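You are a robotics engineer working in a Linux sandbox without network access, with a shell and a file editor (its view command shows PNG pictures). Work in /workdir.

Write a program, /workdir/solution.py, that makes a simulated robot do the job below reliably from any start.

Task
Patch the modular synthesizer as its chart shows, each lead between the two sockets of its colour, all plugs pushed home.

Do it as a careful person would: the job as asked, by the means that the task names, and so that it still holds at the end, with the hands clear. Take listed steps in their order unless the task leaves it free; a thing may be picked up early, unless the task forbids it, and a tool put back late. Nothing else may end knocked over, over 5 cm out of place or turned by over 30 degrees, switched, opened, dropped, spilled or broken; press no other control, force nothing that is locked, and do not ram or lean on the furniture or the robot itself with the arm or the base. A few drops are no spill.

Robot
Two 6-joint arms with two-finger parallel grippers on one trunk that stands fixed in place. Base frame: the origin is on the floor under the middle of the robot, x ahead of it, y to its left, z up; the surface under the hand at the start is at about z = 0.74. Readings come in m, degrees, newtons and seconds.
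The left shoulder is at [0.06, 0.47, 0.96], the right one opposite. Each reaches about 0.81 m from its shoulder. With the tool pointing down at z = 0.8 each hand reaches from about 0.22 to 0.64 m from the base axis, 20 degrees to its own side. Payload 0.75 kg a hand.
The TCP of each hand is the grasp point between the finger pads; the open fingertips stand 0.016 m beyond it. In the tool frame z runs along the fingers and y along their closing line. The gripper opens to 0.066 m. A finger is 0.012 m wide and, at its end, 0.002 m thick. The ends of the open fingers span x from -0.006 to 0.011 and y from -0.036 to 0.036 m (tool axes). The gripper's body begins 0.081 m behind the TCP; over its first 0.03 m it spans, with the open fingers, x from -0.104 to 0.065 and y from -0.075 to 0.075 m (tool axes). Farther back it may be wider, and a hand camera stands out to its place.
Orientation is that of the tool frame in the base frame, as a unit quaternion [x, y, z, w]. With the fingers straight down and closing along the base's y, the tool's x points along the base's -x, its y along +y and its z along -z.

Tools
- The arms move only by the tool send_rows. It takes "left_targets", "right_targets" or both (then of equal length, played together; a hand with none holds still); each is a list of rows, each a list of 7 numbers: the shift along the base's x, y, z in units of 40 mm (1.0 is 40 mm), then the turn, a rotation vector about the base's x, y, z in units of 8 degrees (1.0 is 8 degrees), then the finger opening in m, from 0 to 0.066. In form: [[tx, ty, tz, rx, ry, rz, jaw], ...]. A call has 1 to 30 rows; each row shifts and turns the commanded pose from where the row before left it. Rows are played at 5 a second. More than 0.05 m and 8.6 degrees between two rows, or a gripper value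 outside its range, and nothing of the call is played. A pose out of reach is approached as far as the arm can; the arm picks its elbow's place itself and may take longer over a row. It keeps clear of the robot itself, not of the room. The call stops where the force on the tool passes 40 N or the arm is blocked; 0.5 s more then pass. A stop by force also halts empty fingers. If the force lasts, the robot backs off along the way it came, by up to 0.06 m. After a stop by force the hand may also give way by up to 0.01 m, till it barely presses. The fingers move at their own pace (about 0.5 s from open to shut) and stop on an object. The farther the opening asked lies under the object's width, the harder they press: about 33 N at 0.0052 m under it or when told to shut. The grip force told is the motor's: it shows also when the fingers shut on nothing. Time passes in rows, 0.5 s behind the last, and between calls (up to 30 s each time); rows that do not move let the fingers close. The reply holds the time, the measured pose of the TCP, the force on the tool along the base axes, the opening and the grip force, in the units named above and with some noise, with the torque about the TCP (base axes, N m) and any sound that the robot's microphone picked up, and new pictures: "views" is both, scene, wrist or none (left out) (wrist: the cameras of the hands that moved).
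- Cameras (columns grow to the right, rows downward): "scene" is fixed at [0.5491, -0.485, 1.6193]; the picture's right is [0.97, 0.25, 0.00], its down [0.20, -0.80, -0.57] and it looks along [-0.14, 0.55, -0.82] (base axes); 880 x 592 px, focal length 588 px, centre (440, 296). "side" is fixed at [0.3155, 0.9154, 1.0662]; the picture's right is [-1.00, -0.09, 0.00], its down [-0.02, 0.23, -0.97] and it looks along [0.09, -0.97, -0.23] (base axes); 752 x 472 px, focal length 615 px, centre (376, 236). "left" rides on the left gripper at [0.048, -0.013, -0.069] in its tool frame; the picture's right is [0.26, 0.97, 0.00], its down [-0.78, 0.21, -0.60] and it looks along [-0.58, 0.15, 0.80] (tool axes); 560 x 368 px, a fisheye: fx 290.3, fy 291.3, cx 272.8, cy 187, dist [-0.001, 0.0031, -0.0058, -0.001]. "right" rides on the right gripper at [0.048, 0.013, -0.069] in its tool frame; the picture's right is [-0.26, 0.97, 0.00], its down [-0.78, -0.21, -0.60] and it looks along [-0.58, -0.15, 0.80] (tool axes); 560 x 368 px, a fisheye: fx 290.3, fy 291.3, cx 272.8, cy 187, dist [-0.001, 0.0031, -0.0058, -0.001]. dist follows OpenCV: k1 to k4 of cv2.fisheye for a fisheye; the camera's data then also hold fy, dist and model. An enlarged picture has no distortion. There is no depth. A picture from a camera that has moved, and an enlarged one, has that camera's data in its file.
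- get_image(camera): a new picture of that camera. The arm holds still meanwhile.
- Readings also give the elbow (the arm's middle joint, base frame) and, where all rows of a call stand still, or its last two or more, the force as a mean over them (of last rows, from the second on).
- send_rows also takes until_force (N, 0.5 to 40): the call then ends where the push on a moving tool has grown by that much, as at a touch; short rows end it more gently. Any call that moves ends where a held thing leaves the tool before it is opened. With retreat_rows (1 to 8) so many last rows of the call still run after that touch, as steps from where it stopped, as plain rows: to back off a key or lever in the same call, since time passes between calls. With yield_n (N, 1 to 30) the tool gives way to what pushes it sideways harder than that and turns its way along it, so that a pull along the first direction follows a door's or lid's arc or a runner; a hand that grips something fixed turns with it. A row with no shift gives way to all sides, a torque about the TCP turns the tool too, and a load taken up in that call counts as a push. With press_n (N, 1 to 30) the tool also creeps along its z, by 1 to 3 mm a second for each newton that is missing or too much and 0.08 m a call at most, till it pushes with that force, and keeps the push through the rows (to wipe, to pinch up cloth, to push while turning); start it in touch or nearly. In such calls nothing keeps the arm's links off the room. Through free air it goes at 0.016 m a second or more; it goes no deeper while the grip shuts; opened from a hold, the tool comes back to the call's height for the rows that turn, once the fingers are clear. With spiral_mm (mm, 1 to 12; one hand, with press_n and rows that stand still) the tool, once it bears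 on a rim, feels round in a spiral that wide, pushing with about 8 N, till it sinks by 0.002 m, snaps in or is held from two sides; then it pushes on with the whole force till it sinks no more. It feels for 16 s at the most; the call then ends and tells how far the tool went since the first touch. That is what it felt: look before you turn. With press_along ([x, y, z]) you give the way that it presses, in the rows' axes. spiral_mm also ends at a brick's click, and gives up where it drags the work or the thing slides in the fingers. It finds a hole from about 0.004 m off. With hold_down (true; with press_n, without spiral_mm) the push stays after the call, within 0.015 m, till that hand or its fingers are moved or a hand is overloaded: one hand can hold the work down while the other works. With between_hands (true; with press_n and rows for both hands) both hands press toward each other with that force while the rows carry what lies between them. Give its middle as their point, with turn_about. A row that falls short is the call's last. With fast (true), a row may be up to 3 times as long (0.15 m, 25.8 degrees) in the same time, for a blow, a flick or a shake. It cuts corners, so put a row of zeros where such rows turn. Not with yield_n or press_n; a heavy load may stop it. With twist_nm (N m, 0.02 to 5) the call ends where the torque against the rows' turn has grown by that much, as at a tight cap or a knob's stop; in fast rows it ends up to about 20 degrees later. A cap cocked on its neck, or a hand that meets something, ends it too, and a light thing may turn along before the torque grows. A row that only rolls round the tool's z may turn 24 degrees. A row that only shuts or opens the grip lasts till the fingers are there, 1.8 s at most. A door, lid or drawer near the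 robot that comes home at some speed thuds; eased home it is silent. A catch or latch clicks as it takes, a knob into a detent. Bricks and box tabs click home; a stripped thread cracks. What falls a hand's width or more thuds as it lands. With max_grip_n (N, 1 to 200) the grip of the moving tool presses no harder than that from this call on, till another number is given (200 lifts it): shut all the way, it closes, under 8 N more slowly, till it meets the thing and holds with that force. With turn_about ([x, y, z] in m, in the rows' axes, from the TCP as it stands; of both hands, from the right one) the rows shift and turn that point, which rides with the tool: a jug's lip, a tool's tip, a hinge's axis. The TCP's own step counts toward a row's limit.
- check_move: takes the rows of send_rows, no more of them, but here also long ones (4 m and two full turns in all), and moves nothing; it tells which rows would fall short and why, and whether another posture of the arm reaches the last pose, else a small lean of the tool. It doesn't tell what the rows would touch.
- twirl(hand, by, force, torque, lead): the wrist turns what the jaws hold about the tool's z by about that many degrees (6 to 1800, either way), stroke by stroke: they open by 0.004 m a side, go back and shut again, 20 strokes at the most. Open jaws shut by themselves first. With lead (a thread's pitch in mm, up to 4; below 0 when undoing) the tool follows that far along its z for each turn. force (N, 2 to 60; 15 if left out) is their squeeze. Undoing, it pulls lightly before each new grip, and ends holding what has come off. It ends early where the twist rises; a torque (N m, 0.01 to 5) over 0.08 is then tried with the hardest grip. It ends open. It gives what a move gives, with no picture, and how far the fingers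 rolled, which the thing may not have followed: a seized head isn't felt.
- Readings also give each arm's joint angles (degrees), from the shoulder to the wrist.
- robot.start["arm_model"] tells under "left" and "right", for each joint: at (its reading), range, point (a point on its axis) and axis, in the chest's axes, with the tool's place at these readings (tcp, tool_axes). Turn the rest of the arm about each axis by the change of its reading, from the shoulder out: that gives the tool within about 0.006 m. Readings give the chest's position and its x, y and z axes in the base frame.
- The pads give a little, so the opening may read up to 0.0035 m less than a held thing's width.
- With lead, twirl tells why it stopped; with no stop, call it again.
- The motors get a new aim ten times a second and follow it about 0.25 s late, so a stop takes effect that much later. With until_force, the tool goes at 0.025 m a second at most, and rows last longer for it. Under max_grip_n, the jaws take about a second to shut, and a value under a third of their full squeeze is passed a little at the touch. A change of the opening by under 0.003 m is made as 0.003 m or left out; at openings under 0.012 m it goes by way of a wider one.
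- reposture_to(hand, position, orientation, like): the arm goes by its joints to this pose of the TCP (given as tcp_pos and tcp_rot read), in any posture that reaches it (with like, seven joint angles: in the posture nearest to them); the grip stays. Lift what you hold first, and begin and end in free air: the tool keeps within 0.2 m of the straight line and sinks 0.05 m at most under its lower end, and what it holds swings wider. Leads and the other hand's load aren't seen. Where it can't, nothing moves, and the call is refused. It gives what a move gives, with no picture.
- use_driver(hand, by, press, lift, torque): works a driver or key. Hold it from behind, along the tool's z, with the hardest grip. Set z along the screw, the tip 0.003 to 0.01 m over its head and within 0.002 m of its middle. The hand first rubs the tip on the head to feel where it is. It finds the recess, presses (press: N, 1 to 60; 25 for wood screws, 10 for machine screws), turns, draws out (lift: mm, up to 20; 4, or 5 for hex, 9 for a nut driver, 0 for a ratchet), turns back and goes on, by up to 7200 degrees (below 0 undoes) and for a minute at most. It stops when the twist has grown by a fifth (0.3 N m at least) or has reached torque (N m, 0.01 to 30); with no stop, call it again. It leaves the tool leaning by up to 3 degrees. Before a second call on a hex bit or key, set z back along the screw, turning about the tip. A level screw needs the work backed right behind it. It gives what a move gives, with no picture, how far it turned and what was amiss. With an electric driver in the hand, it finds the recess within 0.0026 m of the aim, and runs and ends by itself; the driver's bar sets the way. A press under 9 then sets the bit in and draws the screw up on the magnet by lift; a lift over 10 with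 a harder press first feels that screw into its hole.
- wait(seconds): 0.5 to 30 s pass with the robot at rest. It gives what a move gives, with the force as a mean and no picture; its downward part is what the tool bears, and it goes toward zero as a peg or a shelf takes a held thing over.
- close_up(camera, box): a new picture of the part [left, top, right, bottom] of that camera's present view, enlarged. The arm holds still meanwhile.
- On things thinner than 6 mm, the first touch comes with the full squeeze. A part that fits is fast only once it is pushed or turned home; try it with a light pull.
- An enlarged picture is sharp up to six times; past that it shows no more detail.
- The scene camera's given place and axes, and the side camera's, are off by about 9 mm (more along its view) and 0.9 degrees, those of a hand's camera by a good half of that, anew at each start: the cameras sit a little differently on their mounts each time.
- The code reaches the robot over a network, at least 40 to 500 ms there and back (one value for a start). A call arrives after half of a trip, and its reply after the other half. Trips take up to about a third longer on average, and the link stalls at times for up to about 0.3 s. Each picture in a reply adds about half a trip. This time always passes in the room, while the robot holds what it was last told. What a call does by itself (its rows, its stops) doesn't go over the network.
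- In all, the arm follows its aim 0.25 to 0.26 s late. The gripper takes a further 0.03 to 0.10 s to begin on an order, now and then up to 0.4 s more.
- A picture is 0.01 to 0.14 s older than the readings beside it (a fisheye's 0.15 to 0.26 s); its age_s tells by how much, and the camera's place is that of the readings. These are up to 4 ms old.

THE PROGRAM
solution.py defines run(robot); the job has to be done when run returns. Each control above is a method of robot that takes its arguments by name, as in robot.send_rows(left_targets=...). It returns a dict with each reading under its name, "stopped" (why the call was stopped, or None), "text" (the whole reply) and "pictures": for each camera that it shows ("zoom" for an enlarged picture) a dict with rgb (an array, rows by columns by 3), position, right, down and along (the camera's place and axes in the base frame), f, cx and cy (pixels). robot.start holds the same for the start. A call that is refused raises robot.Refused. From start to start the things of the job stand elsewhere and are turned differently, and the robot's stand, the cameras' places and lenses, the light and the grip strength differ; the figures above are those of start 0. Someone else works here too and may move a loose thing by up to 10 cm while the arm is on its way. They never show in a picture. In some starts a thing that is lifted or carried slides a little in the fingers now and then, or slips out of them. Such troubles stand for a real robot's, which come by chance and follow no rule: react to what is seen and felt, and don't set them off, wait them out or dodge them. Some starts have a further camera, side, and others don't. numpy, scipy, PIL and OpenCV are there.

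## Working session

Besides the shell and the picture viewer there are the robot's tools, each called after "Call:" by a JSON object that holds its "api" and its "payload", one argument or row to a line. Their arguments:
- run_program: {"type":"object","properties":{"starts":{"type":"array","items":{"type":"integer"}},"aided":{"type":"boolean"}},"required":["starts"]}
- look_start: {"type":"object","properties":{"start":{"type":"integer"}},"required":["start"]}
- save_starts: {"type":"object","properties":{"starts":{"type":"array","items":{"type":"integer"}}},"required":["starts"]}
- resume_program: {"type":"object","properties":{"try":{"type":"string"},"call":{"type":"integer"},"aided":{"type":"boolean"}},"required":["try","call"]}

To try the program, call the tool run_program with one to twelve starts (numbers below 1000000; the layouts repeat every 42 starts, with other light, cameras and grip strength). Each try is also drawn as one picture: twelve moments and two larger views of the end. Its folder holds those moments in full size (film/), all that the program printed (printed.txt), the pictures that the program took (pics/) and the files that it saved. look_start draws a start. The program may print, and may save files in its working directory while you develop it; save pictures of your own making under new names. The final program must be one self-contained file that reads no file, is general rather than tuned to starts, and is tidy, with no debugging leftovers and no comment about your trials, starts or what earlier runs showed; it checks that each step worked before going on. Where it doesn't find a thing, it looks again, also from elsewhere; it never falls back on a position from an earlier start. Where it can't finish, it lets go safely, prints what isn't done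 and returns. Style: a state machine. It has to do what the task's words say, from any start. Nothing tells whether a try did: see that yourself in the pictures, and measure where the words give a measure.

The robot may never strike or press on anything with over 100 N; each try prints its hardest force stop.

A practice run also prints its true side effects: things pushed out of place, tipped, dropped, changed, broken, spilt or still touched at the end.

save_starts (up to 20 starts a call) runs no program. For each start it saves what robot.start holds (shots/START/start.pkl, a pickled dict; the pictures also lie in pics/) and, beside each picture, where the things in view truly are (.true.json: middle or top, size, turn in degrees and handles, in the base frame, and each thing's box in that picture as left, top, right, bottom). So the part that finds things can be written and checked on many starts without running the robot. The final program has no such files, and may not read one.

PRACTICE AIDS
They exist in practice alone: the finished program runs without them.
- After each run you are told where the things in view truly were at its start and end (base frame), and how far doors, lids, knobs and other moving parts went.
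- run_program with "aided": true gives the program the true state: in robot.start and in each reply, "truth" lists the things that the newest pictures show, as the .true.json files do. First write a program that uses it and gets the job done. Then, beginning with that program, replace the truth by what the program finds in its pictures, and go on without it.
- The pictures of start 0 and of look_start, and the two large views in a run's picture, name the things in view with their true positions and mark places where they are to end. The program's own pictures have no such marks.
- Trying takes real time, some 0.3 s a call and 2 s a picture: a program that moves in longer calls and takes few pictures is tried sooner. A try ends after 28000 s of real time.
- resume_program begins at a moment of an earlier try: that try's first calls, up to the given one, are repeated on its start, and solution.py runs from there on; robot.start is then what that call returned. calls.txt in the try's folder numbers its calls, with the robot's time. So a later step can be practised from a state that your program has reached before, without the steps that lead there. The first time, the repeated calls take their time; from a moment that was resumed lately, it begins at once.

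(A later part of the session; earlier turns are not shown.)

```bash
cd /workdir && cat src/h_room.py src/i_plans.py
```

```text
CORD_LENGTH, CORD_BEND = 0.25, 0.027
ARCH_HALF, ARCH_HEIGHT = 0.02, 0.135
ANCHOR_BACK = 0.065  # a cord from a seated plug hooks on the gripper's body if it passes farther behind the fingertips
FINGER_SPHERES, CAMERA_SPHERE = 12, 22


def hand_spheres(name, opening):
    """The gripper as spheres (x, y, z, radius) in the tool frame, the fingers first."""
    spheres = []
    for back, side in itertools.product((0.004, 0.012, 0.022, 0.036, 0.054, 0.075), (1, -1)):
        radius = 0.0045 + 0.22 * back
        spheres.append((FINGER_X, side * (opening / 2 + 0.2 * back), FINGER_TIP - back, radius))
    spheres += [(0, y, -0.1, 0.026) for y in np.linspace(-0.054, 0.054, 5)]
    spheres += [(0, 0, z, 0.038) for z in (-0.135, -0.17, -0.2)]
    spheres += [(-0.087, 0, -0.117, 0.03), (-0.05, 0, -0.125, 0.022), (0.05, -0.013 * SIDE[name], -0.074, 0.019)]
    return np.array(spheres)


def body(hand, q, opening=None):
    """Gripper, forearm and held plug at these joint angles, as sphere centres in the base frame and radii."""
    elbow, wrist, pose = hand.arm.links(q)
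    spheres = hand_spheres(hand.name, opening or max(hand.width, hand.jaw))
    centres = spheres[:, :3] @ np.swapaxes(pose.R, -1, -2) + pose.p[..., None, :]
    forearm = elbow[..., None, :] + np.linspace(0, 0.8, 5)[:, None] * (wrist - elbow)[..., None, :]
    return np.concatenate([centres, forearm], -2), np.r_[spheres[:, 3], np.full(5, 0.042)]


def without_fingers(spheres):
    return spheres[0][..., FINGER_SPHERES:, :], spheres[1][FINGER_SPHERES:]


def beads(start, end, count, radius):
    """A row of spheres between two points."""
    return start[..., None, :] + np.linspace(0, 1, count)[:, None] * (end - start)[..., None, :], np.full(count, radius)


def hanging_spot(plug):
    """About where the front of the other plug's barrel hangs when only this one is held."""
    half_bend = np.arccos(np.clip(plug.z[..., 2:], -1, 1)) / 2
    drop = CORD_LENGTH + 0.012 + PLUG_BACK - 2 * CORD_BEND * (1 - np.cos(half_bend))
    return plug.ahead(-PLUG_BACK).p - 2 * CORD_BEND * np.sin(half_bend) * unit(plug.z * (1, 1, 0)) - drop * UP


def cord_end(plug):
    """The point behind a plug from which its cord can go any way."""
    return plug.ahead(-PLUG_BACK - CORD_BEND).p


def cord_slack(one, another):
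    return CORD_LENGTH - 2 * CORD_BEND - length(cord_end(one) - cord_end(another))


def wrapping(hand_pose, plug, far_end, back):
    """Millimetres by which a held plug's cord would wind round the gripper on its way to the far end.

    That end may cross from one side of the fingers to the other only opposite the camera, and so far back at most.
    """
    x, y, _ = np.moveaxis(((far_end - plug.p)[..., None, :] @ plug.R)[..., 0, :], -1, 0)
    beyond = np.maximum(x + 0.04, ((hand_pose.p - far_end) * hand_pose.z).sum(-1) - back)
    return 1000 * over(beyond - 0.6 * np.abs(y))


def drooping(plug):
    """Faults of a plug from which its lead hangs: if it points down, the cord falls past it and may wind round it."""
    return 30 * over(-0.2 - plug.z[..., 2])


def gap_between(a, b):
    """The least distance between two sets of spheres."""
    squares = (a[0] ** 2).sum(-1)[..., :, None] + (b[0] ** 2).sum(-1)[..., None, :] - 2 * a[0] @ np.swapaxes(b[0], -1, -2)
    return (np.sqrt(over(squares)) - a[1][:, None] - b[1]).min((-1, -2))


def lack(gap, wanted):
    """Millimetres by which a gap falls short."""
    return 1000 * over(wanted - gap)


def fence_gaps(panel, spheres, pairs, half_width, height):
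    """Each sphere's distance to the nearest of upright walls that stand on the panel between pairs of sockets."""
    points = panel.local(spheres[0])
    starts, ends = (np.array([SOCKETS[pair[k]][:2] for pair in pairs]) for k in (0, 1))
    flat, chords = points[..., :2], ends - starts
    ahead, spans = flat @ chords.T - (starts * chords).sum(1), (chords ** 2).sum(1) + 1e-12
    along = np.clip(ahead / spans, 0, 1)
    squares = ((starts ** 2).sum(1) - 2 * flat @ starts.T + along * (along * spans - 2 * ahead)).min(-1) + (flat ** 2).sum(-1)
    return box_gaps(np.stack([np.sqrt(over(squares)) - half_width, points[..., 2] - height], -1)) - spheres[1]


def box_gaps(beyond):
    """Signed distance to a box from how far a point lies beyond its faces along each axis."""
    return length(over(beyond)) - over(-beyond.max(-1))


class Room:
    """What the hands keep clear of: the furniture, the synthesizer, its chart, and the leads that are patched."""

    def __init__(self):
        self.panel = None
        self.chart = None
        self.seated = {}

    def blocks(self):
        """Boxes as (frame, low corner, high corner)."""
        base = Pose(np.zeros(3), np.eye(3))
        blocks = [(base, (-1, -2, 0), (2, 2, TABLE_Z)), (base, (-1, -2, 0), (0.18, 2, 0.835)),
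                  (base, (-1, -0.15, 0), (0.09, 0.15, 2))]
        blocks += [(base, (-0.1, y - 0.06, 0), (0.13, y + 0.06, 1.0)) for y in (0.47, -0.47)]
        if self.panel:
            blocks += [(self.panel, (-0.085, -0.152, -0.1), (0.147, 0.152, 0.003)),
                       (self.panel, (0.08, -0.13, 0), (0.112, 0.13, 0.03))]
        return blocks + ([(self.chart, *CHART_BOX)] if self.chart else [])

    def arches(self):
        """The pairs of sockets over which a cord stands."""
        return [(a, b) for a, b in itertools.combinations(sorted(self.seated), 2) if self.seated[a] == self.seated[b]]

    def gap(self, spheres):
        """The least distance from a set of spheres to the hard things in the room."""
        gaps = []
        for frame, low, high in self.blocks():
            inside = frame.local(spheres[0])
            gaps.append(box_gaps(np.maximum(low - inside, inside - high)) - spheres[1])
        if self.seated:
            gaps.append(fence_gaps(self.panel, spheres, list(zip(self.seated, self.seated)), BARREL_RADIUS, PLUG_BACK))
        return np.min(gaps, axis=(0, -1))

    def hides(self, point, eye):
        """Whether a hard thing lies between the eye and a point."""
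        return self.gap(beads(eye, point + 0.01 * unit(eye - point), 60, 0.0)) < -0.004

    def arch_gap(self, spheres):
        """The least distance from a set of spheres to where the patched cords stand."""
        arches = self.arches()
        return fence_gaps(self.panel, spheres, arches, ARCH_HALF, ARCH_HEIGHT).min(-1) if arches else 1.0

    def faults(self, spheres, margin):
        """Millimetres of missing clearance. Cords give way, so those to cords count less; but they may lean far out."""
        to_cords = self.arch_gap(spheres)
        return lack(self.gap(spheres), margin) + 0.2 * lack(to_cords, margin) + 0.1 * lack(to_cords, 2.5 * margin)


def minimise(cost, low, high, count=600, rounds=6, start=None):
    """Search a box of parameters; cost(rows) gives each row's faults and its dislike. Returns the best row and its faults."""
    low, high = np.array(low, float), np.array(high, float)
    rows = CHANCE.uniform(low, high, (2 * count, len(low)))
    if start is not None:
        rows[0] = start
    for step in range(rounds + 1):
        faults, dislike = cost(rows)
        order = np.argsort(faults + dislike)[:count // 20]
        if step == rounds:
            return rows[order[0]], float(faults[order[0]]), float(dislike[order[0]])
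        parents = np.repeat(rows[order], 19, axis=0)
        rows = np.vstack([rows[order], parents + CHANCE.normal(size=parents.shape) * (high - low) * 0.1 * 0.6 ** step])
        rows = np.clip(rows, low, high)


class Planner:
    """Finds routes that keep the arms off the room and each other, and the lead slack and free."""

    def __init__(self, hands, room):
        self.hands, self.room = hands, room
        self.anchor = None

    def faults(self, postures, moving, margin=0.025, plugs_clear=None):
        """Millimetres of missing clearance for arrays of postures of both hands."""
        bodies = {hand: body(hand, q) for hand, q in postures.items()}
        faults = 2 * lack(gap_between(*bodies.values()), margin + 0.005)
        for hand in moving:
            faults = faults + self.room.faults(bodies[hand], margin)
        poses = {hand: hand.arm.forward(q) for hand, q in postures.items() if hand.hold}
        plugs = {hand: pose @ hand.held for hand, pose in poses.items()}
        for hand, plug in plugs.items():
            shape = beads(plug.ahead(PIN_LENGTH).p, plug.ahead(-PLUG_BACK).p, 3, 0.007)
            other = next(bodies[other] for other in bodies if other is not hand)
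            faults = faults + lack(gap_between(shape, other), margin)
            if hand in (plugs_clear or moving):
                faults = faults + self.room.faults(shape, 0.012)
        ends = list(plugs.values()) + ([self.anchor] if self.anchor else [])
        if len(ends) == 2:
            slack = cord_slack(*ends)
            faults = faults + lack(slack, 0.012) + (0.2 * lack(-slack, -0.06) if len(plugs) == 2 else 0)
            for (hand, plug), end in zip(plugs.items(), ends[::-1]):
                if hand.hold == "barrel" and hand.held.z[2] > 0.6:
                    faults = faults + 0.3 * wrapping(poses[hand], plug, cord_end(end), ANCHOR_BACK if self.anchor else 0.135)
            cord = beads(*np.broadcast_arrays(*map(cord_end, ends)), 8, 0.002)
        elif plugs:
            cord = beads(cord_end(ends[0]), hanging_spot(ends[0]) - PIN_LENGTH * UP, 10, 0.01)
            faults = faults + 0.5 * self.room.faults(cord, 0.01) + drooping(ends[0])
        else:
            return faults
        for hand, spheres in bodies.items():
            faults = faults + 0.5 * lack(gap_between(cord, without_fingers(spheres) if hand.hold else spheres), 0 if hand.hold else 0.02)
        return faults

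    def routes(self, goals):
        """Joint routes for the hands that have goals: curves bent away from whatever is in the way."""
        t = np.linspace(0, 1, 21)[:, None]
        bends = np.c_[t * (1 - t) ** 2, t ** 2 * (1 - t)] * 6.75

        def curves(rows):
            pulls = rows.reshape(len(rows), len(goals), 2, 6)
            return {hand: hand.q + t * (goal - hand.q) + bends @ pulls[:, k] for k, (hand, goal) in enumerate(goals.items())}

        def cost(rows):
            moving = curves(rows)
            faults = self.faults({hand: moving.get(hand, hand.q) for hand in self.hands}, goals)
            faults = faults + sum(hand.arm.strain(q, margin=8) for hand, q in moving.items())
            excused = np.maximum(faults[:, :1] * (1 - t.T) ** 3, faults[:, -1:] * t.T ** 3)
            return over(faults - excused).max(1) + over(faults - excused).mean(1), 4 * length(rows)

        best = np.zeros(12 * len(goals))
        faults = cost(best[None])[0][0]
        for span, count, enough in ((0.25, 120, 3), (0.5, 120, 4), (0.8, 240, 12)):
            if faults > enough:
                limit = np.tile(vec(1, 1, 1, 1.5, 1.5, 1.5) * span, 2 * len(goals))
                best, faults, _ = minimise(cost, -limit, limit, count=count, rounds=7, start=best)
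        return {hand: curve[0] for hand, curve in curves(best[None]).items()}, faults
HOVER = 0.085
SAFE_X = 0.31  # a lead hangs no nearer than this, so that it would fall on the table
GRIP_SPOT = {"pin": 0.018, "barrel": -0.02}  # along the plug
PICK_OPENING = {"pin": 0.018, "barrel": 0.025}
LEANS = vec(24, 27, 30, 34, 38, 42)
CATCHES = ((30, 18), (30, -22), (37, 28), (41, -22))  # least lean and cant at which a hanging plug is caught, try by try


def grip_on(part, lean):
    """A plug held by its pin or its barrel, in the tool frame; `lean` is the angle of its axis from the tool's z toward x."""
    depth = 0.007 + (part == "barrel") * 0.003 * np.cos(np.radians(lean))
    return Pose(vec(FINGER_X, 0, FINGER_TIP) - np.multiply.outer(depth, UP), rot_y(np.radians(lean))).ahead(-GRIP_SPOT[part])


def off_the_ground(goal, plug, part):
    """A tool's goal at a lying plug, drawn back so that the fingertips stay above what the plug lies on."""
    corners = [(FINGER_X + x, y * (PICK_OPENING[part] / 2 + 0.001), FINGER_TIP) for x in (-0.006, 0.006) for y in (-1, 1)]
    ground = min(plug.ahead(-BARREL_LENGTH / 2).p[2] - BARREL_RADIUS, plug.ahead(PIN_LENGTH).p[2] - TIP_RADIUS)
    return goal.ahead(-over(ground + 0.0005 - goal.spread(np.array(corners))[..., 2].min(-1)) / np.maximum(-goal.z[..., 2], 0.3))


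def swivelled(held, degrees):
    """A held plug after it has turned between the fingers."""
    return nudged(Pose(np.zeros(3), np.eye(3)), vec(0, 0, 0, 0, math.radians(degrees), 0), vec(FINGER_X, 0, FINGER_TIP - 0.008)) @ held


def following(goal, expected, seen):
    """A tool's goal at an expected plug, moved along to where the plug is seen."""
    spin = turn_onto(expected.z, seen.z)
    return Pose(seen.p + spin @ (goal.p - expected.p), spin @ goal.R)


def catching(plug, lean, cant):
    """A tool's pose at a hanging plug's barrel, canted to one side so that the cord passes by the gripper's body."""
    spot = GRIP_SPOT["barrel"]
    canted = Pose(plug.ahead(spot).p, plug.R @ rot_x(math.radians(cant))).ahead(-spot)
    return canted @ grip_on("barrel", lean).inverse()


def closing_on(upright, lean, cant, plug):
    """The same for a plug that hangs aslant from a bent cord; the tool follows the slant only so far as it keeps off the cord."""
    slant, spot = np.clip(plug.z @ upright.R, (-1, -0.12, 0), (0.1, 0.12, 1)), GRIP_SPOT["barrel"]
    return catching(Pose(plug.ahead(spot).p, upright.R @ turn_onto(UP, unit(slant))).ahead(-spot), lean, cant)


def before(goal, plug, back):
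    """A catching tool's pose drawn back and up from the hanging plug, which takes it away from the cord."""
    return goal.shifted(back * (plug.R[..., 0] + 0.6 * UP))


def near_any(points, spots, reach):
    """How many of the spots lie near each point, counting less with distance."""
    return sum(ramp(length(points - spot), reach, 0) for spot in spots)


def lean_of(held):
    return np.degrees(np.arctan2(held.z[..., 0], held.z[..., 2]))


def effort(hand, q):
    """Dislike of a posture for its distance from the present one and from a relaxed wrist."""
    return length(q - hand.q) + 0.7 * length(q[..., 3:] - (0, 1.1, 0))


def wrenching(plug, way):
    """Dislike of a cord that leads off this way from a held plug, for how it would turn the plug in the fingers."""
    return 2 * np.abs((way * plug.R[..., 0]).sum(-1)) + 3 * over((way * plug.z).sum(-1) + 0.3)


def tool_axes(heading, tilt, roll):
    return tool(heading, tilt) @ rot_z(np.radians(roll))


def bearing(hand, point):
    return heading_of(point - hand.arm.shoulder)


def within_reach(hand, pose):
    """The pose, drawn in toward the shoulder and tipped down as far as the arm needs."""
    inward = unit((hand.arm.shoulder - pose.p) * (1, 1, 0))
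    shifts, tips = np.array(list(itertools.product(np.linspace(0, 0.25, 26), np.linspace(0, 0.6, 16)))).T
    poses = Pose(pose.p + np.outer(shifts, inward), turn(np.outer(tips, np.cross(inward, UP))) @ pose.R)
    q = hand.arm.posture(poses)
    return poses[(hand.arm.strain(q, 8) + 20 * shifts + 10 * tips + 10 * over(np.abs(q[:, 3] - hand.q[3]) - 1)).argmin()]


def plan_view(hand, target, distance, turned=0, tilt=0, roll=0):
    """A reachable pose, tilted further if need be, from which the hand's camera sees the target beyond its fingertips."""
    for tilt in range(tilt, 60, 5):
        axes = tool_axes(bearing(hand, target) + turned, tilt, roll)
        pose = Pose(target - axes @ (distance * unit(vec(-0.2, 0, 1)) + hand.mount.p), axes)
        if hand.arm.strain(hand.arm.posture(pose), 10) == 0:
            return pose
    return None


def plan_pick(room, sight, hand, plug, part):
    """The tool's pose for taking a lying plug by its pin or barrel, with the plan's faults and dislike."""
    heading, tilt, spot = heading_of(plug.z), degrees_between(-UP, plug.z), GRIP_SPOT[part]
    sweep = plane_points(Pose((FINGER_X, 0, FINGER_TIP - 0.004), np.eye(3)), 0.006, 0.016, 0.003).reshape(-1, 3)

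    def goals(rows):
        way, lean, cant, skew = np.where(rows[..., 0] < 0, -1, 1), rows[..., 1], rows[..., 2], rows[..., 3]
        frame = Pose(plug.ahead(spot).p, tool_axes(heading + skew, tilt, cant + 90 * (1 + way))).ahead(-spot)
        return frame @ grip_on(part, way * (90 - lean)).inverse()

    def cost(rows):
        deep = goals(rows)
        goal, faults = off_the_ground(deep, plug, part), 0
        for back in (0.055, 0):
            q = hand.arm.posture(goal.ahead(-back))
            spheres = body(hand, q, PICK_OPENING[part])
            faults = faults + 2 * hand.arm.strain(q, 12) + room.faults(without_fingers(spheres), 0.012)
        shallowness = 1000 * length(goal.p - deep.p)
        faults = faults + lack(room.gap(spheres), -0.003) + 4 * over(shallowness - 4)
        awkwardness = (((rows[:, 1:] - (5, 0, 0)) / (20, 15, 8)) ** 2).sum(1)
        awkwardness += (part == "pin") * (rows[:, 0] >= 0) * 0.5 * over(rows[:, 1] - 20)  # the barrel would be hard to get at
        return faults, 0.3 * effort(hand, q) + 0.5 * shallowness + awkwardness + 30 * sight.clutter(goal.spread(sweep)).mean(-1)

    best, faults, dislike = minimise(cost, (-1, -35, -35, -22), (1, 45, 35, 22), count=300)
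    return goals(best), faults, dislike


def plan_pass(planner, giver, taker, lean, onward, tried):
    """Poses of both tools at which the taker can grip the free part of the giver's plug, and the plan's faults.

    The taker grips a barrel at the given lean, with the cord leaving on the side away from its camera, there and on
    the way to the posture that it goes on to. Its wrist keeps away from the places that were tried in vain.
    """
    room, anchor = planner.room, planner.anchor

    def goals(rows):
        frames = [Pose(rows[..., :3], tool_axes(rows[..., 3], rows[..., 4], rows[..., k])) for k in (5, 6)]
        grip = grip_on("barrel", lean) if giver.hold == "pin" else grip_on("pin", np.sign(rows[..., 7]) * 70 + 40 * rows[..., 7])
        return frames[0] @ giver.held.inverse(), frames[1] @ grip.inverse(), frames[1]

    def cost(rows):
        give, take, plug = goals(rows)
        q = {giver: giver.arm.posture(give), taker: taker.arm.posture(take)}
        giving, taking = body(giver, q[giver]), body(taker, q[taker], 0.028)
        faults = sum(hand.arm.strain(q[hand]) + hand.arm.strain(hand.arm.posture(pose.ahead(-0.055)), 8)
                     for hand, pose in ((giver, give), (taker, take)))
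        faults += room.faults(giving, 0.02) + room.faults(taking, 0.02)
        faults += lack(gap_between(without_fingers(giving), taking), 0.02) + lack(gap_between(giving, without_fingers(taking)), 0.02)
        view = beads((take @ taker.mount).p, plug.ahead(-BARREL_LENGTH / 2).p, 6, 0.004)
        faults += lack(gap_between(view, giving if giver.hold == "pin" else without_fingers(giving)), 0.006)
        dislike = effort(giver, q[giver]) + 0.5 * effort(taker, q[taker]) + 0.25 * lack(gap_between(giving, taking), 0.006)
        dislike += 4 * near_any(take.ahead(-Arm.HAND).p, tried, 0.15)
        if anchor:
            slack, way = cord_slack(plug, anchor), unit(cord_end(anchor) - cord_end(plug))
            faults += lack(slack, 0.025)
            dislike += 0.03 * lack(-slack, -0.07) + wrenching(give @ giver.held, way)
            cord = beads(cord_end(plug), np.broadcast_to(cord_end(anchor), plug.p.shape), 8, 0.002)
        else:
            spot, way = hanging_spot(plug), -UP
            cord = beads(cord_end(plug), spot - PIN_LENGTH * UP, 8, 0.01)
            faults += 0.5 * room.faults(cord, 0.03) + lack(spot[:, 0], SAFE_X) + drooping(plug)
            dislike += 0.02 * lack(plug.p[:, 0], SAFE_X)
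        dislike += 0.1 * sum(lack(gap_between(cord, without_fingers(spheres)), 0.005) for spheres in (giving, taking))
        if giver.hold == "pin":
            faults += 40 * over(0.3 + (way * plug.R[..., 0]).sum(-1))
            carrying = taker.arm.forward(q[taker] + np.linspace(0, 0.85, 7)[:, None, None] * (onward - q[taker]))
            carried = carrying @ grip_on("barrel", lean)
            winding = wrapping(carrying, carried, cord_end(anchor), ANCHOR_BACK - 0.015)
            dislike += length(onward - q[taker]) + 0.05 * lack(cord_slack(carried, anchor), 0.02).max(0)
            dislike += 0.3 * winding[0] + 0.15 * winding.max(0)
        else:
            dislike += 2 * np.abs((give.R[..., 1] * unit(view[0][:, 0] - view[0][:, -1])).sum(-1)) + ((np.abs(rows[:, 7]) - 0.6) / 0.5) ** 2
        return faults, dislike

    low, high = (anchor.p - (0.22, 0.22, -0.08), anchor.p + (0.1, 0.22, 0.28)) if anchor else ((0.22, -0.3, 1.05), (0.5, 0.3, 1.3))
    best, faults, _ = minimise(cost, (*low, -200, 0, -200, -200, -1), (*high, 200, 140, 200, 200, 1), count=1000, rounds=8)
    return *goals(best)[:2], faults


def plan_catch(planner, holder, catcher, lean, cant, onward, tried):
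    """The holder's pose, the plug that hangs from it (turned as it is to be caught), and the plan's faults.

    The catcher's posture is to be near the one that it goes on to, its wrist away from the places tried in vain.
    """
    room = planner.room

    def goals(rows):
        plug = Pose(rows[..., :3], tool_axes(rows[..., 3], rows[..., 4], rows[..., 5]))
        return plug @ holder.held.inverse(), Pose(hanging_spot(plug), tool(rows[..., 6]))

    def cost(rows):
        hold, hanging = goals(rows)
        q = holder.arm.posture(hold)
        holding, cord = body(holder, q), beads(cord_end(hold @ holder.held), hanging.ahead(PIN_LENGTH).p, 10, 0.005)
        faults = holder.arm.strain(q, 12) + room.faults(holding, 0.03) + room.faults(cord, 0.035) + lack(room.arch_gap(cord), 0.06)
        faults += lack(hanging.p[:, 0], SAFE_X - 0.01) + lack(gap_between(cord, without_fingers(holding)), 0.01)
        for side, (back, beyond) in itertools.product((-1, 1), ((0.1, 0), (0, 0.02), (0, 0))):
            catch = before(catching(hanging, lean, side * abs(cant) * SIDE[catcher.name]), hanging, back)
            catch = catch.shifted(beyond * unit(hanging.p - catcher.arm.shoulder))
            q_catch = catcher.arm.posture(catch)
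            spheres = body(catcher, q_catch, OPEN)
            faults += catcher.arm.strain(q_catch, 18) + room.faults(spheres, 0.03) + lack(gap_between(holding, spheres), 0.04)
        dislike = effort(holder, q) + length(q_catch - onward) + 3 * (hanging.p[:, 2] - PANEL_Z) + 0.02 * lack(rows[:, 0], SAFE_X)
        return faults, dislike + 4 * near_any(catch.ahead(-Arm.HAND).p, tried, 0.15)

    ahead = bearing(catcher, room.panel.p)
    best, faults, _ = minimise(cost, (0.22, -0.35, 1.05, -200, 80, -200, ahead - 120), (0.58, 0.35, 1.35, 200, 140, 200, ahead + 120),
                               count=1000, rounds=8)
    return *goals(best), faults


def over_socket(panel, socket, heading, height):
    """A plug upright over a socket, the front of its barrel at that height."""
    return Pose(panel.world(SOCKETS[socket]) + height * UP, tool(heading, 0))


class Seating:
    """How well a hand can put a plug into a socket, for arrays of grips and of the tool's headings."""

    def __init__(self, room, hand, socket, held=None, heading=None, aside=0):
        self.panel, self.spot, self.crowdings = room.panel, room.panel.world(SOCKETS[socket]), {}
        self.too_steep = 0 if held else 50 * (LEANS[:, None] < CATCHES[0][0])
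        held = held or grip_on("barrel", LEANS[:, None])
        self.heading = bearing(hand, self.spot) + np.arange(-120, 121, 8) if heading is None else heading
        home = over_socket(room.panel, socket, self.heading, 0) @ held.inverse()
        self.postures = [hand.arm.posture(pose) for pose in (home.shifted(HOVER * UP + aside), home)]
        self.spheres = body(hand, self.postures[1], 0.014)
        self.faults = sum(hand.arm.strain(q, 12) for q in self.postures) + lack(room.gap(without_fingers(self.spheres)), 0.008)
        self.awkwardness = ((lean_of(held) - 24) / 7) ** 2 + 0.5 * length(self.postures[1][..., 3:] - (0, 1.1, 0))

    def crowding(self, pair):
        """How much a cord over that pair of sockets is in the way; it may catch on the camera above all."""
        if pair not in self.crowdings:
            lens = self.spheres[0][..., CAMERA_SPHERE, :]
            gaps, view = (fence_gaps(self.panel, spheres, [pair], ARCH_HALF, ARCH_HEIGHT)
                          for spheres in (self.spheres, beads(lens, self.spot, 5, 0.0)))
            self.crowdings[pair] = (0.5 * lack(gaps[..., CAMERA_SPHERE], 0.012) + 0.07 * lack(gaps[..., CAMERA_SPHERE], 0.04)
                                    + 0.2 * lack(gaps[..., :FINGER_SPHERES].min(-1), 0.005)
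                                    + 0.1 * lack(gaps.min(-1), 0.012) + 0.15 * lack(view.min(-1), 0.005))
        return self.crowdings[pair]

    def dislike(self, arches, far_end=None):
        """Dislike among these cords, with the lead's own cord going to a far end that should not lie behind the hand."""
        dislike = self.awkwardness + sum(self.crowding(pair) for pair in arches)
        if far_end is None:
            return dislike + self.too_steep
        way = far_end - self.spot
        return dislike + 10 * over(0.3 - np.cos(np.radians(self.heading) - np.arctan2(way[..., 1], way[..., 0])))

    def cost(self, arches, far_end=None):
        return 2 * self.faults + self.dislike(arches, far_end)


def plan_order(room, hands, pairs):
    """All ways to go on with these pairs of sockets, as (cost of all that is left, pair, hand, sockets in order)."""
    seatings = {(hand, socket): Seating(room, hand, socket) for hand in hands for pair in pairs for socket in pair}

    @functools.lru_cache(None)
    def ways(left):
        arches, found = room.arches() + [pair for pair in pairs if pair not in left], []
        for pair, hand in itertools.product(left, hands):
            later = min((way[0] for way in ways(left - {pair})), default=0)
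            for first, second in (pair, pair[::-1]):
                if second not in room.seated:
                    cost = seatings[hand, second].cost(arches, room.panel.world(SOCKETS[first])).min()
                    cost += 0 if first in room.seated else seatings[hand, first].cost(arches).min()
                    found.append((later + cost, pair, hand, (first, second)))
        return found

    return ways(frozenset(pairs))


def plan_press(room, hands, socket, far_end):
    """The hand, the lean and the heading for getting at a plug that stands in its socket."""
    plans = []
    for hand in hands:
        seating = Seating(room, hand, socket)
        costs = seating.cost([pair for pair in room.arches() if socket not in pair], far_end)
        lean, heading = np.unravel_index(costs.argmin(), costs.shape)
        plans.append((costs.min(), hand, LEANS[lean], seating.heading[heading]))
    return min(plans, key=lambda plan: plan[0])[1:]


def plan_descent(room, socket, retries):
    """How far beside its socket a plug goes down, so that it takes no patched cord down with it."""
    asides = np.array([radius * compass(angle) for radius in (0, 0.012, 0.024) for angle in range(0, 360, 15)])
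    tips = room.panel.world(SOCKETS[socket]) + asides + 0.02 * UP
    column = beads(tips, tips + HOVER * UP, 5, BARREL_RADIUS)
    dislike = 3 * lack(room.gap(column), 0.008) + lack(room.arch_gap(column), 0.025) + 150 * length(asides)
    return asides[(dislike + CHANCE.uniform(0, 10 * retries, len(asides))).argmin()]


def plan_insertion(planner, hand, helper, socket, aside, shunned):
    """The heading for the inserting tool and, where the helper holds the lead's other plug, its place meanwhile."""
    room, spot = planner.room, planner.room.panel.world(SOCKETS[socket])

    def waiting(rows):
        return Pose(spot + rows[..., 1:4], tool_axes(rows[..., 4], rows[..., 5], rows[..., 6]))

    def cost(rows):
        seating = Seating(room, hand, socket, hand.held, rows[:, 0], aside)
        faults, dislike = seating.faults, sum(4 * ramp(np.abs(rows[:, 0] - heading), 25, 0) for heading in shunned)
        if not helper.hold:
            return faults, dislike + seating.dislike(room.arches(), planner.anchor.p)
        wait = waiting(rows)
        q_wait, plug = helper.arm.posture(wait), wait @ helper.held
        faults = faults + helper.arm.strain(q_wait) + 0.3 * lack(plug.p[:, 0], SAFE_X - 0.04)
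        for q in seating.postures:
            faults = faults + planner.faults({hand: q, helper: q_wait}, [helper], margin=0.03, plugs_clear=[helper])
        dislike = dislike + 0.7 * effort(helper, q_wait) + 0.05 * lack(cord_end(plug)[:, 2], PANEL_Z + 0.12)
        dislike = dislike + wrenching(plug, unit(spot + 0.1 * UP - cord_end(plug)))
        return faults, dislike + seating.dislike(room.arches(), cord_end(plug))

    ahead, across = bearing(hand, spot), bearing(helper, spot)
    best, faults, _ = minimise(cost, (ahead - 120, -0.27, -0.27, 0.06, across - 90, -10, -120),
                               (ahead + 120, 0.2, 0.27, 0.28, across + 90, 110, 120), count=800, rounds=8)
    return best[0], waiting(best), faults
```

```bash
cd /workdir && cat src/f_plug.py; cat t89.py; cat t90.py; cat devlog.py; cat ed.py
```

```text
# A plug's frame has its origin at the front of the barrel and its z toward the tip of the pin.
PIN_LENGTH, PIN_RADIUS, TIP_RADIUS = 0.030, 0.00315, 0.00175
BARREL_LENGTH, BARREL_RADIUS = 0.030, 0.007
CONE_LENGTH, CONE_RADII, CORD_RADIUS = 0.010, (0.0045, 0.003), 0.0022
PLUG_BACK = BARREL_LENGTH + CONE_LENGTH
MAP_STEP, STENCIL_HALF = 0.001, 46
PLAIN, SEEN, GLIMPSED, FAINT = 0.6, 0.45, 0.3, 0.08  # merits from which a fit is believed: at once, anywhere, near a guess, in a socket

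TABLE_RGB = vec(118, 140, 112)
PALETTE = {"red": (190, 50, 40), "orange": (225, 120, 35), "yellow": (216, 190, 60), "pink": (230, 140, 165),
           "purple": (119, 70, 146), "blue": (52, 93, 160), "white": (234, 224, 203)}


def chroma(rgb):
    """Colour as a complex number: its angle is the hue, its size the saturation."""
    r, g, b = np.moveaxis(np.asarray(rgb, np.float32), -1, 0)
    return ((r - g) + 1j * ((r + g) / 2 - b)) / (r + g + b + 12)


def likeness(rgb, colour):
    """From 0 to 1, how much each white-balanced pixel looks like the plastic of that colour."""
    seen, wanted, light = chroma(rgb), chroma(PALETTE[colour]), rgb.max(-1)
    if colour == "white":
        return (ramp(np.abs(seen - wanted), 0.065, 0.03) * ramp(light, 40, 110)).astype(np.float32)
    ratio = seen / wanted
    hue = ramp(np.abs(np.angle(ratio, deg=True)), *((19, 9) if colour in ("red", "orange", "yellow") else (36, 20)))
    saturation = ramp(np.abs(ratio), 0.3, 0.6) * ramp(np.abs(ratio), 2.5, 1.9)
    return (hue * saturation * ramp(light, 18, 45)).astype(np.float32)


def plug_pose(origin, axis, across=(0.6, 0.8, 0.01)):
    """A plug's frame with its y as near to `across` as the axis allows."""
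    x = unit(np.cross(across, axis))
    return Pose(origin, np.c_[x, np.cross(unit(axis), x), unit(axis)])


def outline_table():
    """Where a plug can show edges: rows of place along it, radius, taper, and angle round it or side of a flank."""
    taper = (CONE_RADII[0] - CONE_RADII[1]) / CONE_LENGTH
    flanks = [(s, PIN_RADIUS, 0) for s in np.linspace(0.002, PIN_LENGTH - 0.003, 10)]
    flanks += [(-s, BARREL_RADIUS, 0) for s in np.linspace(0.001, BARREL_LENGTH - 0.002, 13)]
    flanks += [(-BARREL_LENGTH - s, CONE_RADII[0] - taper * s, taper) for s in np.linspace(0.002, CONE_LENGTH - 0.001, 4)]
    rims = [(s, radius, 0, math.tau * (k + 0.5) / count) for s, radius, count in
            ((PIN_LENGTH, TIP_RADIUS, 8), (0, BARREL_RADIUS, 22), (0.0004 - BARREL_LENGTH, BARREL_RADIUS - 0.0003, 22)) for k in range(count)]
    table = np.array([(*flank, side) for flank in flanks for side in (1, -1)] + rims)
    return *table.T, np.arange(len(table)) < 2 * len(flanks)


OUTLINE = outline_table()


def plug_outline(plugs, eye):
    """Points on the edges of plugs as seen from the eye, the edges' directions, and which points the plug does not hide."""
    s, radius, taper, angle, flank = OUTLINE
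    height = ((eye - plugs.p) * plugs.z).sum(-1, keepdims=True)
    facing = eye - plugs.p - height * plugs.z
    distance = length(facing)[..., None]
    axes = np.stack([facing / distance, np.cross(plugs.z, facing / distance), plugs.z], -2)
    angle = np.where(flank, angle * np.arccos(np.clip((radius + taper * (height - s)) / distance, -0.9, 0.9)), angle)
    cos, sin = np.cos(angle), np.sin(angle)
    x, y = radius * cos, radius * sin
    tangents = np.stack([np.where(flank, taper * cos, -sin), np.where(flank, taper * sin, cos), flank + 0 * x], -1)
    nearest = (x * (x - distance) + y * y) / ((x - distance) ** 2 + y * y)
    shown = np.ones(x.shape, bool)
    for ends, girth in (((0, PIN_LENGTH - 0.002), PIN_RADIUS), ((0.001 - BARREL_LENGTH, 0), BARREL_RADIUS),
                        ((-PLUG_BACK - 0.01, -BARREL_LENGTH), CONE_RADII[1]), ((0, PIN_LENGTH), TIP_RADIUS)):
        enter, leave = np.sort([np.clip((end - s) / (height - s + 1e-9), 0, 1) for end in ends], axis=0)
        t = np.clip(nearest, enter, leave)
        shown &= (leave - enter < 1e-4) | (np.hypot(x + t * (distance - x), y - t * y) > girth - 0.00005)
    return plugs.p[..., None, :] + np.stack([x, y, s + 0 * x], -1) @ axes, tangents @ axes, shown


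def plug_stencil(plug, eye, plane):
    """How a plug shows on a map of that plane: its colour (sum 1) against its surroundings (sum -1), and its edges' directions."""
    def cells(points):
        start, ends = plane.local(eye), plane.local(points)
        return (start + (ends - start) * start[2] / (start[2] - ends[..., 2:]))[..., :2] / MAP_STEP + STENCIL_HALF

    def shape(*rims):
        corners = cells(plug.world([radius * compass(angle) + s * UP for s, radius in rims for angle in range(0, 360, 30)]))
        hull = cv2.convexHull(np.round(8 * corners[:, ::-1]).astype(np.int32))
        return cv2.fillConvexPoly(np.zeros((2 * STENCIL_HALF + 1,) * 2, np.float32), hull, 1, shift=3)

    barrel = shape((0, BARREL_RADIUS - 0.001), (-BARREL_LENGTH, BARREL_RADIUS - 0.001))
    cord = shape((-BARREL_LENGTH, CONE_RADII[0]), (-PLUG_BACK - 0.006, CORD_RADIUS))
    rest = 1 - cv2.dilate(np.maximum(barrel, cord), np.ones((3, 3)))
    around = shape((0.004, BARREL_RADIUS + 0.004), (-PLUG_BACK, BARREL_RADIUS + 0.003)) * rest
    pin = shape((0, PIN_RADIUS - 0.001), (PIN_LENGTH, PIN_RADIUS - 0.001)) * rest
    colour = sum(weight * mask / (mask.sum() + 1) for weight, mask in ((0.8, barrel), (0.2, cord), (-0.65, around), (-0.35, pin)))
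    points, tangents, shown = plug_outline(plug, eye)
    places, along = cells(points[shown]), cells(points[shown] + 1e-4 * tangents[shown]) - cells(points[shown])
    edges = np.zeros(colour.shape, np.complex64)
    np.add.at(edges, tuple(np.clip(np.round(places).astype(int), 0, 2 * STENCIL_HALF).T), -(unit(along) @ (1, 1j)) ** 2 / 65)
    return np.dstack([colour, edges.real, edges.imag]).astype(np.float32)


class Sight:
    """A picture from a hand's camera, prepared for finding plugs of one colour."""

    def __init__(self, camera, hand, colour, other=None, floor=0.0):
        self.camera, self.hand, self.other, self.floor, self.eye = camera, hand, other, floor, camera.pose.p
        self.colour, self.rgb = colour, cv2.GaussianBlur(camera.rgb.astype(np.float32) * hand.gains, (0, 0), 0.8)
        self.like = likeness(self.rgb, colour)
        self.edges = Edges(camera)

    def visible(self, points):
        shown = self.camera.sees(points) & (points[..., 2] > self.floor) & ~behind_fingers(self.hand, self.eye, points)
        return shown & ~behind_fingers(self.other, self.eye, points, 0.002) if self.other else shown

    def evidence(self, points):
        """Above zero where the colour shows, below where it does not, zero where the view is blocked."""
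        return ((self.camera.sample(self.like, points) - 0.4) * self.visible(points)).astype(np.float32)

    def clutter(self, points, ignored=None):
        """From 0 to 1, how much leads of other colours show at the points."""
        rgb = self.camera.sample(self.rgb, points)
        return np.max([likeness(rgb, colour) for colour in PALETTE if colour not in (self.colour, ignored)], axis=0)

    def map_of(self, plane, reach):
        """The points of a plane within reach of its origin, and the colour and edge directions there and a stencil beyond."""
        points = plane_points(plane, *[reach + STENCIL_HALF * MAP_STEP] * 2, MAP_STEP)
        uv, shown = self.camera.project(points), self.visible(points)
        blur = 0.5 * MAP_STEP * self.camera.focal[0] / norm(plane.p - self.eye)
        image = pixels_at(cv2.GaussianBlur(np.sqrt(self.rgb + 6), (0, 0), blur), uv)
        squares = (((cv2.Sobel(image, -1, 0, 1) + 1j * cv2.Sobel(image, -1, 1, 0)) / 8) ** 2).mean(2)
        edges = squares / (np.abs(squares) + 0.03) * cv2.erode(shown.astype(np.uint8), np.ones((3, 3)))
        layers = np.dstack([(pixels_at(self.like, uv) - 0.4) * shown, edges.real, edges.imag]).astype(np.float32)
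        return points[STENCIL_HALF:-STENCIL_HALF, STENCIL_HALF:-STENCIL_HALF], layers

    def search(self, guess, reach, depth, swing):
        """Rough poses of plugs near a guess, best first: `reach` across the view, `depth` along it, `swing` in degrees."""
        middle = guess.ahead(-BARREL_LENGTH / 2).p
        plane, found = plug_pose(middle, middle - self.eye, guess.z), []
        angles = np.linspace(-swing, swing, 1 + 2 * math.ceil(swing / 5))
        plugs = [Pose(middle, turn(math.radians(angle) * plane.z) @ guess.R).ahead(BARREL_LENGTH / 2) for angle in angles]
        stencils = [plug_stencil(plug, self.eye, plane) for plug in plugs]
        span = math.log(1 + depth / norm(middle - self.eye))
        for scale in np.linspace(-span, span, 1 + 2 * math.ceil(span / 0.11)):
            layer = Pose(self.eye + math.exp(scale) * (middle - self.eye), plane.R)
            points, layers = self.map_of(layer, reach)
            stray = 0.1 * np.sum((points - layer.p) ** 2, -1) / reach ** 2 + 0.04 * (scale / span) ** 2
            for angle, plug, stencil in zip(angles, plugs, stencils):
                merit = cv2.matchTemplate(layers, stencil, cv2.TM_CCORR) - stray - 0.04 * (angle / swing) ** 2
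                spot = points[np.unravel_index(merit.argmax(), merit.shape)]
                found.append((merit.max(), Pose(spot, turn_onto(plane.z, unit(spot - self.eye)) @ plug.R).ahead(BARREL_LENGTH / 2)))
        poses = []
        for _, plug in sorted(found, key=lambda entry: -entry[0]):
            if len(poses) < 10 and sum(norm(np.cross(plug.p - other.p, unit(other.p - self.eye))) < 0.008 for other in poses) < 4:
                poses.append(plug)
        return poses

    def settle(self, guess, sigma, starts=()):
        """The plug whose outline lies best on the picture's edges, and its merit from about 0 to 1.

        `sigma` tells how far it may be from the guess: along the plug's x, y, z, and in degrees about its x and y.
        """
        sigma, middle = np.r_[sigma[:3], np.radians(sigma[3:]), 1e-3], guess.ahead(-BARREL_LENGTH / 2)
        seeds = [np.r_[middle.local(start.ahead(-BARREL_LENGTH / 2).p), rotvec_of(turn_onto(UP, start.z @ guess.R))]
                 for start in starts or [guess]]
        scatter = np.minimum(sigma, vec(0.002, 0.002, 0.002, 0.2, 0.2, 0) if starts else sigma)
        steps = np.vstack([seeds, np.resize(seeds, (40, 6)) + CHANCE.normal(size=(40, 6)) * scatter])
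        pixels_per_metre = self.camera.focal[0] / norm(middle.p - self.eye)
        for reach, keep in ((0.0025, 60), (0.0015, 16), (0.001, 8), (0.0006, 5), (0.0005, 1)):
            plugs = nudged(guess, steps, middle.p)
            points, tangents, shown = plug_outline(plugs, self.eye)
            shown &= self.visible(points)
            step, support = self.edges.pull(guess.R, points, tangents, shown, plugs.ahead(-BARREL_LENGTH / 2).p,
                                            np.diag(sigma ** -2), steps, max(3, round(reach * pixels_per_metre)))
            merits = (support - 0.2 * shown).sum(1) / 60 + 0.5 * self.colouring(plugs)
            steps = steps + step
            order = np.argsort(0.01 * ((steps / sigma) ** 2).sum(1) - merits)[:keep]
            steps, merit = steps[order], float(merits[order[0]])
        return nudged(guess, steps[0], middle.p), merit

    def colouring(self, plugs):
        """How well the colour fills the barrels of plugs, and stops beside them and at their pins; from about 0 to 1."""
        across = unit(np.cross(plugs.z, plugs.p - self.eye))
        inside = [(s, side) for s in np.linspace(-0.027, -0.003, 5) for side in (-0.0045, 0, 0.0045)]
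        beside = [(s, side) for s in (-0.024, -0.015, -0.006) for side in (-0.0095, 0.0095)]
        pin = [(s, side) for s in (0.008, 0.015, 0.022) for side in (-0.0015, 0.0015)]
        return sum(weight * self.evidence(plugs.p[..., None, :] + np.array(spots) @ np.stack([plugs.z, across], -2)).mean(-1)
                   for weight, spots in ((1, inside), (-0.6, beside), (-0.4, pin)))

    def coloured(self, plug):
        """Whether a plug has the colour sought; a white one in the shade has none."""
        shaded = self.colour == "white" and self.clutter(plug.ahead(np.linspace(-0.027, -0.003, 6)).p).mean() < 0.2
        return shaded or self.colouring(plug) > 0.05

    def cord_behind(self, plug):
        """From -1 to 1, how much more the colour shows behind a plug than beyond the tip of its pin."""
        behind, beyond = (self.evidence(plug.ahead(np.linspace(*span, 6)).p).mean() for span in ((-0.06, -0.04), (0.034, 0.046)))
        return behind - beyond

    def find(self, guess, reach, depth=0.02, swing=20):
        """The likeliest plug near a guess, and its merit."""
        spread = max(reach, depth) / 2
        plug, merit = self.settle(guess, vec(spread, spread, spread, swing / 2, swing / 2), self.search(guess, reach, depth, swing))
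        return plug, merit * self.coloured(plug)

    def lying(self, height):
        """All plugs that lie at about this height with their merits, best first."""
        plane, found = Pose(self.eye + self.camera.pose.z * (height - self.eye[2]) / self.camera.pose.z[2], np.eye(3)), []
        points, layers = self.map_of(plane, 0.24)
        points, layers = points[::2, ::2], cv2.pyrDown(layers)
        plugs = [plug_pose(plane.p, compass(angle), compass(angle + 90)).ahead(BARREL_LENGTH / 2) for angle in range(0, 360, 8)]
        merits = np.array([cv2.matchTemplate(layers, 4 * cv2.pyrDown(plug_stencil(plug, plane.p + UP, plane)), cv2.TM_CCORR)
                           for plug in plugs])
        best = merits.max(0)
        tops = np.argwhere((best > 0.45) & (best == cv2.dilate(best, np.ones((9, 9)))))
        for i, j in sorted(tops, key=lambda top: -best[tuple(top)])[:6]:
            axis = plugs[merits[:, i, j].argmax()].z
            roughs = [plug_pose(points[i, j], way * axis, np.cross(UP, axis)).ahead(BARREL_LENGTH / 2) for way in (1, -1)]
            plug, merit = max((self.settle(rough, vec(0.004, 0.004, 0.004, 10, 4), [rough]) for rough in roughs),
                              key=lambda fit: fit[1] + 0.3 * self.cord_behind(fit[0]))
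            if merit > SEEN and self.coloured(plug) and all(norm(plug.p - other.p) > 0.012 for other, _ in found):
                found.append((plug, merit))
        return sorted(found, key=lambda entry: -entry[1])


def white_balance(rgb):
    """Gains that give the green table top, which fills much of the picture, its known colour."""
    pixels = rgb[::4, ::4].reshape(-1, 3).astype(np.float32)
    table = pixels[(np.abs(chroma(pixels) - chroma(TABLE_RGB)) < 0.06) & (pixels[:, 1] > 0.6 * np.quantile(pixels[:, 1], 0.7))]
    return (TABLE_RGB / np.median(table, axis=0) if len(table) > 500 else np.ones(3)).astype(np.float32)
import pickle,sys,glob,re
from devlog import *
import devlog
class Refused(Exception): pass
tiles=[]; tot=0; out=[]
for d in sorted(glob.glob('runs/03[2-9]*')+glob.glob('runs/044*')+glob.glob('runs/046*')):
    try: L=open(d+'/notes.txt').read().splitlines()
    except Exception: continue
    for k,l in enumerate(L):
        try:
            if l[0].isdigit() and l.split()[1]=='pick': j=pickle.load(open(f'{d}/cp/{l.split()[0]}.pkl','rb'))[0]
            m=re.match(r'\s+(\d+) pick ',l)
            if not m: continue
            rec=pickle.load(open(f'{d}/ov/{int(m[1]):03d}.pkl','rb')); tot+=1
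        except Exception: continue
        s=Sight.__new__(Sight); devlog._init(s,rec['cam'],rec['hand'],rec['colour'])
        found=[p for c in rec['calls'] for p,_ in c[3] if p.p[2]<0.76][:2]
        for p in found:
            rgb=s.camera.sample(s.rgb,p.ahead(np.arange(-0.06,0.03,0.001)).p+vec(-0.01,0,0.01)[:,None,None]*np.cross(UP,p.z))
            for lead in j.leads:
                if lead.colour !=rec['colour'] and j.open_sockets(lead):
                    v=over(likeness(rgb,lead.colour)-likeness(rgb,rec['colour'])).sum(1).min()
                    if v>0.5:
                        im=np.clip(s.camera.sample(s.rgb,plane_points(Pose(p.ahead(-0.02).p,np.eye(3)),0.075,0.075,0.0005))[:300,:300,::-1],0,255).astype(np.uint8).copy()
                        cv2.putText(im,f'{d[-3:]} {rec["colour"]}/{lead.colour} {v:.1f}',(3,14),0,0.5,(0,255,255),1); out.append((v,d[5:],m[1],rec['colour'],lead.colour,im))
out.sort(key=lambda e:-e[0]); print(tot,len(out))
for e in out[:18]: print('%.1f'%e[0],*e[1:5])
tiles=[e[-1] for e in out[:18]]
while len(tiles)%6: tiles.append(np.zeros_like(tiles[0]))
cv2.imwrite('v/m.png',np.vstack([np.hstack(tiles[i:i+6]) for i in range(0,len(tiles),6)]))
import pickle,sys,glob
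from devlog import *
class Refused(Exception): pass
d='runs/046_start111'; j=pickle.load(open(d+'/cp/330.pkl','rb'))[0]; log=pickle.load(open(d+'/log.pkl','rb'))
np.set_printoptions(precision=0,suppress=True)
for n,name,k,r in log:
    if n in(333,335,337,339):
        for h in j.hands: h.read(r)
        L,R=j.hands; a,b=body(L,L.q,L.width),body(R,R.q,R.width)
        D=length(a[0][:,None]-b[0])-a[1][:,None]-b[1]
        print(n)
        for f in np.argsort(D.ravel())[:4]:
            i,k=np.unravel_index(f,D.shape); print('  ',i,k,'gap %.0f'%(D[i,k]*1e3),'L sphere in L',L.pose.local(a[0][i])*1e3,'in R',R.pose.local(a[0][i])*1e3,'R sphere in R',R.pose.local(b[0][k])*1e3,'in L',L.pose.local(b[0][k])*1e3)
"dev only: logs every plug fit with an overlay"
import dev, os, copy
from dbg import *
LOG=[]; N=[0]; T0=time.time()
def snapshot(s):
    h=s.hand; return dict(cam=copy.copy(s.camera),hand=NS(name=h.name,pose=h.pose,width=h.width,gains=h.gains,hold=h.hold))
_init=Sight.__init__
def init(s,camera,hand,colour,other=None,floor=0.0):
    _init(s,camera,hand,colour,other,floor); N[0]+=1; s.n=N[0]; s.depth=0; s.im=bright(camera.rgb[:,:,::-1]).copy(); s.colour=colour
    os.makedirs('ov',exist_ok=True); s.rec=snapshot(s)|dict(colour=colour,calls=[],n=s.n,floor=floor,other=other and NS(pose=other.pose,width=other.width)); flush(s)
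def flush(s):
    cv2.imwrite(f'ov/{s.n:03d}.jpg',s.im); pickle.dump(s.rec,open(f'ov/{s.n:03d}.pkl','wb'))
Sight.__init__=init
def wrap(name):
    f=getattr(Sight,name)
    def g(s,*a,**k):
        s.depth+=1
        try: r=f(s,*a,**k)
        finally: s.depth-=1
        if s.depth==0:
            s.rec['calls'].append((name,a,k,r))
            if a and isinstance(a[0],Pose): draw_plug(s.im,s.camera,a[0],(255,120,0))
            for p,m in (r if isinstance(r,list) else [r]): draw_plug(s.im,s.camera,p,(0,255,255) if m>0.3 else (0,0,255))
            cv2.putText(s.im,f'{s.hand.name} {name} '+('' if isinstance(r,list) else f'{r[1]:.2f}'),(5,16+20*len(s.rec['calls'])),0,0.6,(0,255,255),1); flush(s)
        return r
    setattr(Sight,name,g)
for n in('find','settle','lying'): wrap(n)
def peek(s,tag,cams=('scene','side')):
    N[0]+=1; r=s.rig.robot; ims=[]
    for c,box in(('scene',[180,40,740,560]),('side',[130,0,620,440])):
        if c in r.start['pictures'] and c in cams: ims.append(bright(r.close_up(camera=c,box=box)['pictures']['zoom']['rgb'][:,:,::-1],0.6))
    for k,im in enumerate(ims):
        im=im.copy(); cv2.putText(im,tag,(5,36),0,0.6,(0,255,255),1); os.makedirs('pk',exist_ok=True); cv2.imwrite(f'pk/{N[0]:03d}{"ab"[k]}.jpg',im)
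Job.peek=peek

import atexit,glob
class Tap:
    "counts and logs the calls"
    def __init__(s,robot,n=0): s._r=robot; s.n=n; s.start=robot.start; s.Refused=robot.Refused; s.log=[]; atexit.register(s.dump)
    def dump(s): pickle.dump(s.log,open('log.pkl','wb'))
    def __getattr__(s,name):
        f=getattr(s._r,name)
        def g(**k):
            r=f(**k); s.n+=1; s.log.append((s.n,name,k,{a:b for a,b in r.items() if a!='pictures'})); return r
        return g

def checkpoint(j,tag=''):
    r=j.rig.robot; j.rig.robot=None; os.makedirs('cp',exist_ok=True)
    pickle.dump((j,N[0],'side' in r.start['pictures'],tag,CHANCE.bit_generator.state),open(f'cp/{r.n}.pkl','wb')); j.rig.robot=r
def restore(robot,run,n):
    j,N[0],side,tag,CHANCE.bit_generator.state=pickle.load(open(sorted(glob.glob(f'/workdir/runs/{run}*/cp/{n}.pkl'))[-1],'rb'))
    j.rig.robot=Tap(robot,n); j.rig.robot.start=dict(pictures={'scene':0}|({'side':0} if side else {})); CUR[:]=[j]
    j.proud=set(j.proud); j.heard=getattr(j,'heard',set(j.room.seated)); j.pressed=getattr(j,'pressed',[]); j.unchecked=getattr(j,'unchecked',False)
    return j,getattr(j,OPT.get('state') or tag)
CUR=[]; OPT=dict(peek=(),stop=None)
def fmt(v):
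    if isinstance(v,np.ndarray): return '['+' '.join(f'{a:.0f}' if abs(a)>=100 else f'{a:.2f}' if np.abs(v).max()<=1.3 else f'{a:.1f}' for a in v.ravel())+']'
    return f'{v:.1f}' if isinstance(v,(float,np.floating)) else str(v)
def log(line):
    with open('notes.txt','a') as f: f.write(line+'\n')
def note(*a): log(f'   {N[0]:3d} '+' '.join(map(fmt,a)))
dev.note=note
dev.keep=lambda name,obj: pickle.dump(obj,open(name+'.pkl','wb'))
def step(j,state):
    name=state.__name__; r=j.rig.robot
    if name not in('decide','choose_lead'):
        checkpoint(j,name); log(f'{r.n} {name} {j.lead.colour if j.lead else ""} t={max([l[3].get("clock",0) for l in r.log[-4:]],default=0):.0f} real={time.time()-T0:.0f}')
    if OPT['stop'] and OPT['stop'](j,name): return None
    try: nxt=state()
    except Setback as e:
        log(f'!! {r.n} {name}: {e}'); peek(j,f'{r.n} {name} !'); r.dump(); raise
    if name in OPT['peek']: peek(j,f'{r.n} {name}')
    return nxt
Job.step=step
dev.DEV_CHART=[('purple',((2,0),(3,2))),('red',((0,0),(1,1))),('yellow',((0,1),(1,2))),('blue',((0,2),(2,2))),('white',((1,0),(3,1))),('orange',((2,1),(4,2))),('pink',((3,0),(4,1)))]
dev.JOB_PATIENCE=14
def main(robot,resume=None,**opt):
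    OPT.update(opt)
    if resume: j,state=restore(robot,*resume); OPT.get('hook',lambda j:0)(j)
    else: j,state=Job(Tap(robot)),None
    try: j.run(state)
    finally:
        j.rig.robot.dump(); print('seated',len(j.room.seated),'setbacks',j.setbacks)
Lead.lifted=False; Lead.misses=0
Rig.popped=False
def sub(f,a,b):
    s=open(f).read(); assert s.count(a)==1,(f,a,s.count(a)); open(f,'w').write(s.replace(a,b))
def between(f,a,b,new):
    s=open(f).read(); i=s.index(a); j=s.index(b,i) if b else len(s); open(f,'w').write(s[:i]+new+s[j:])
```

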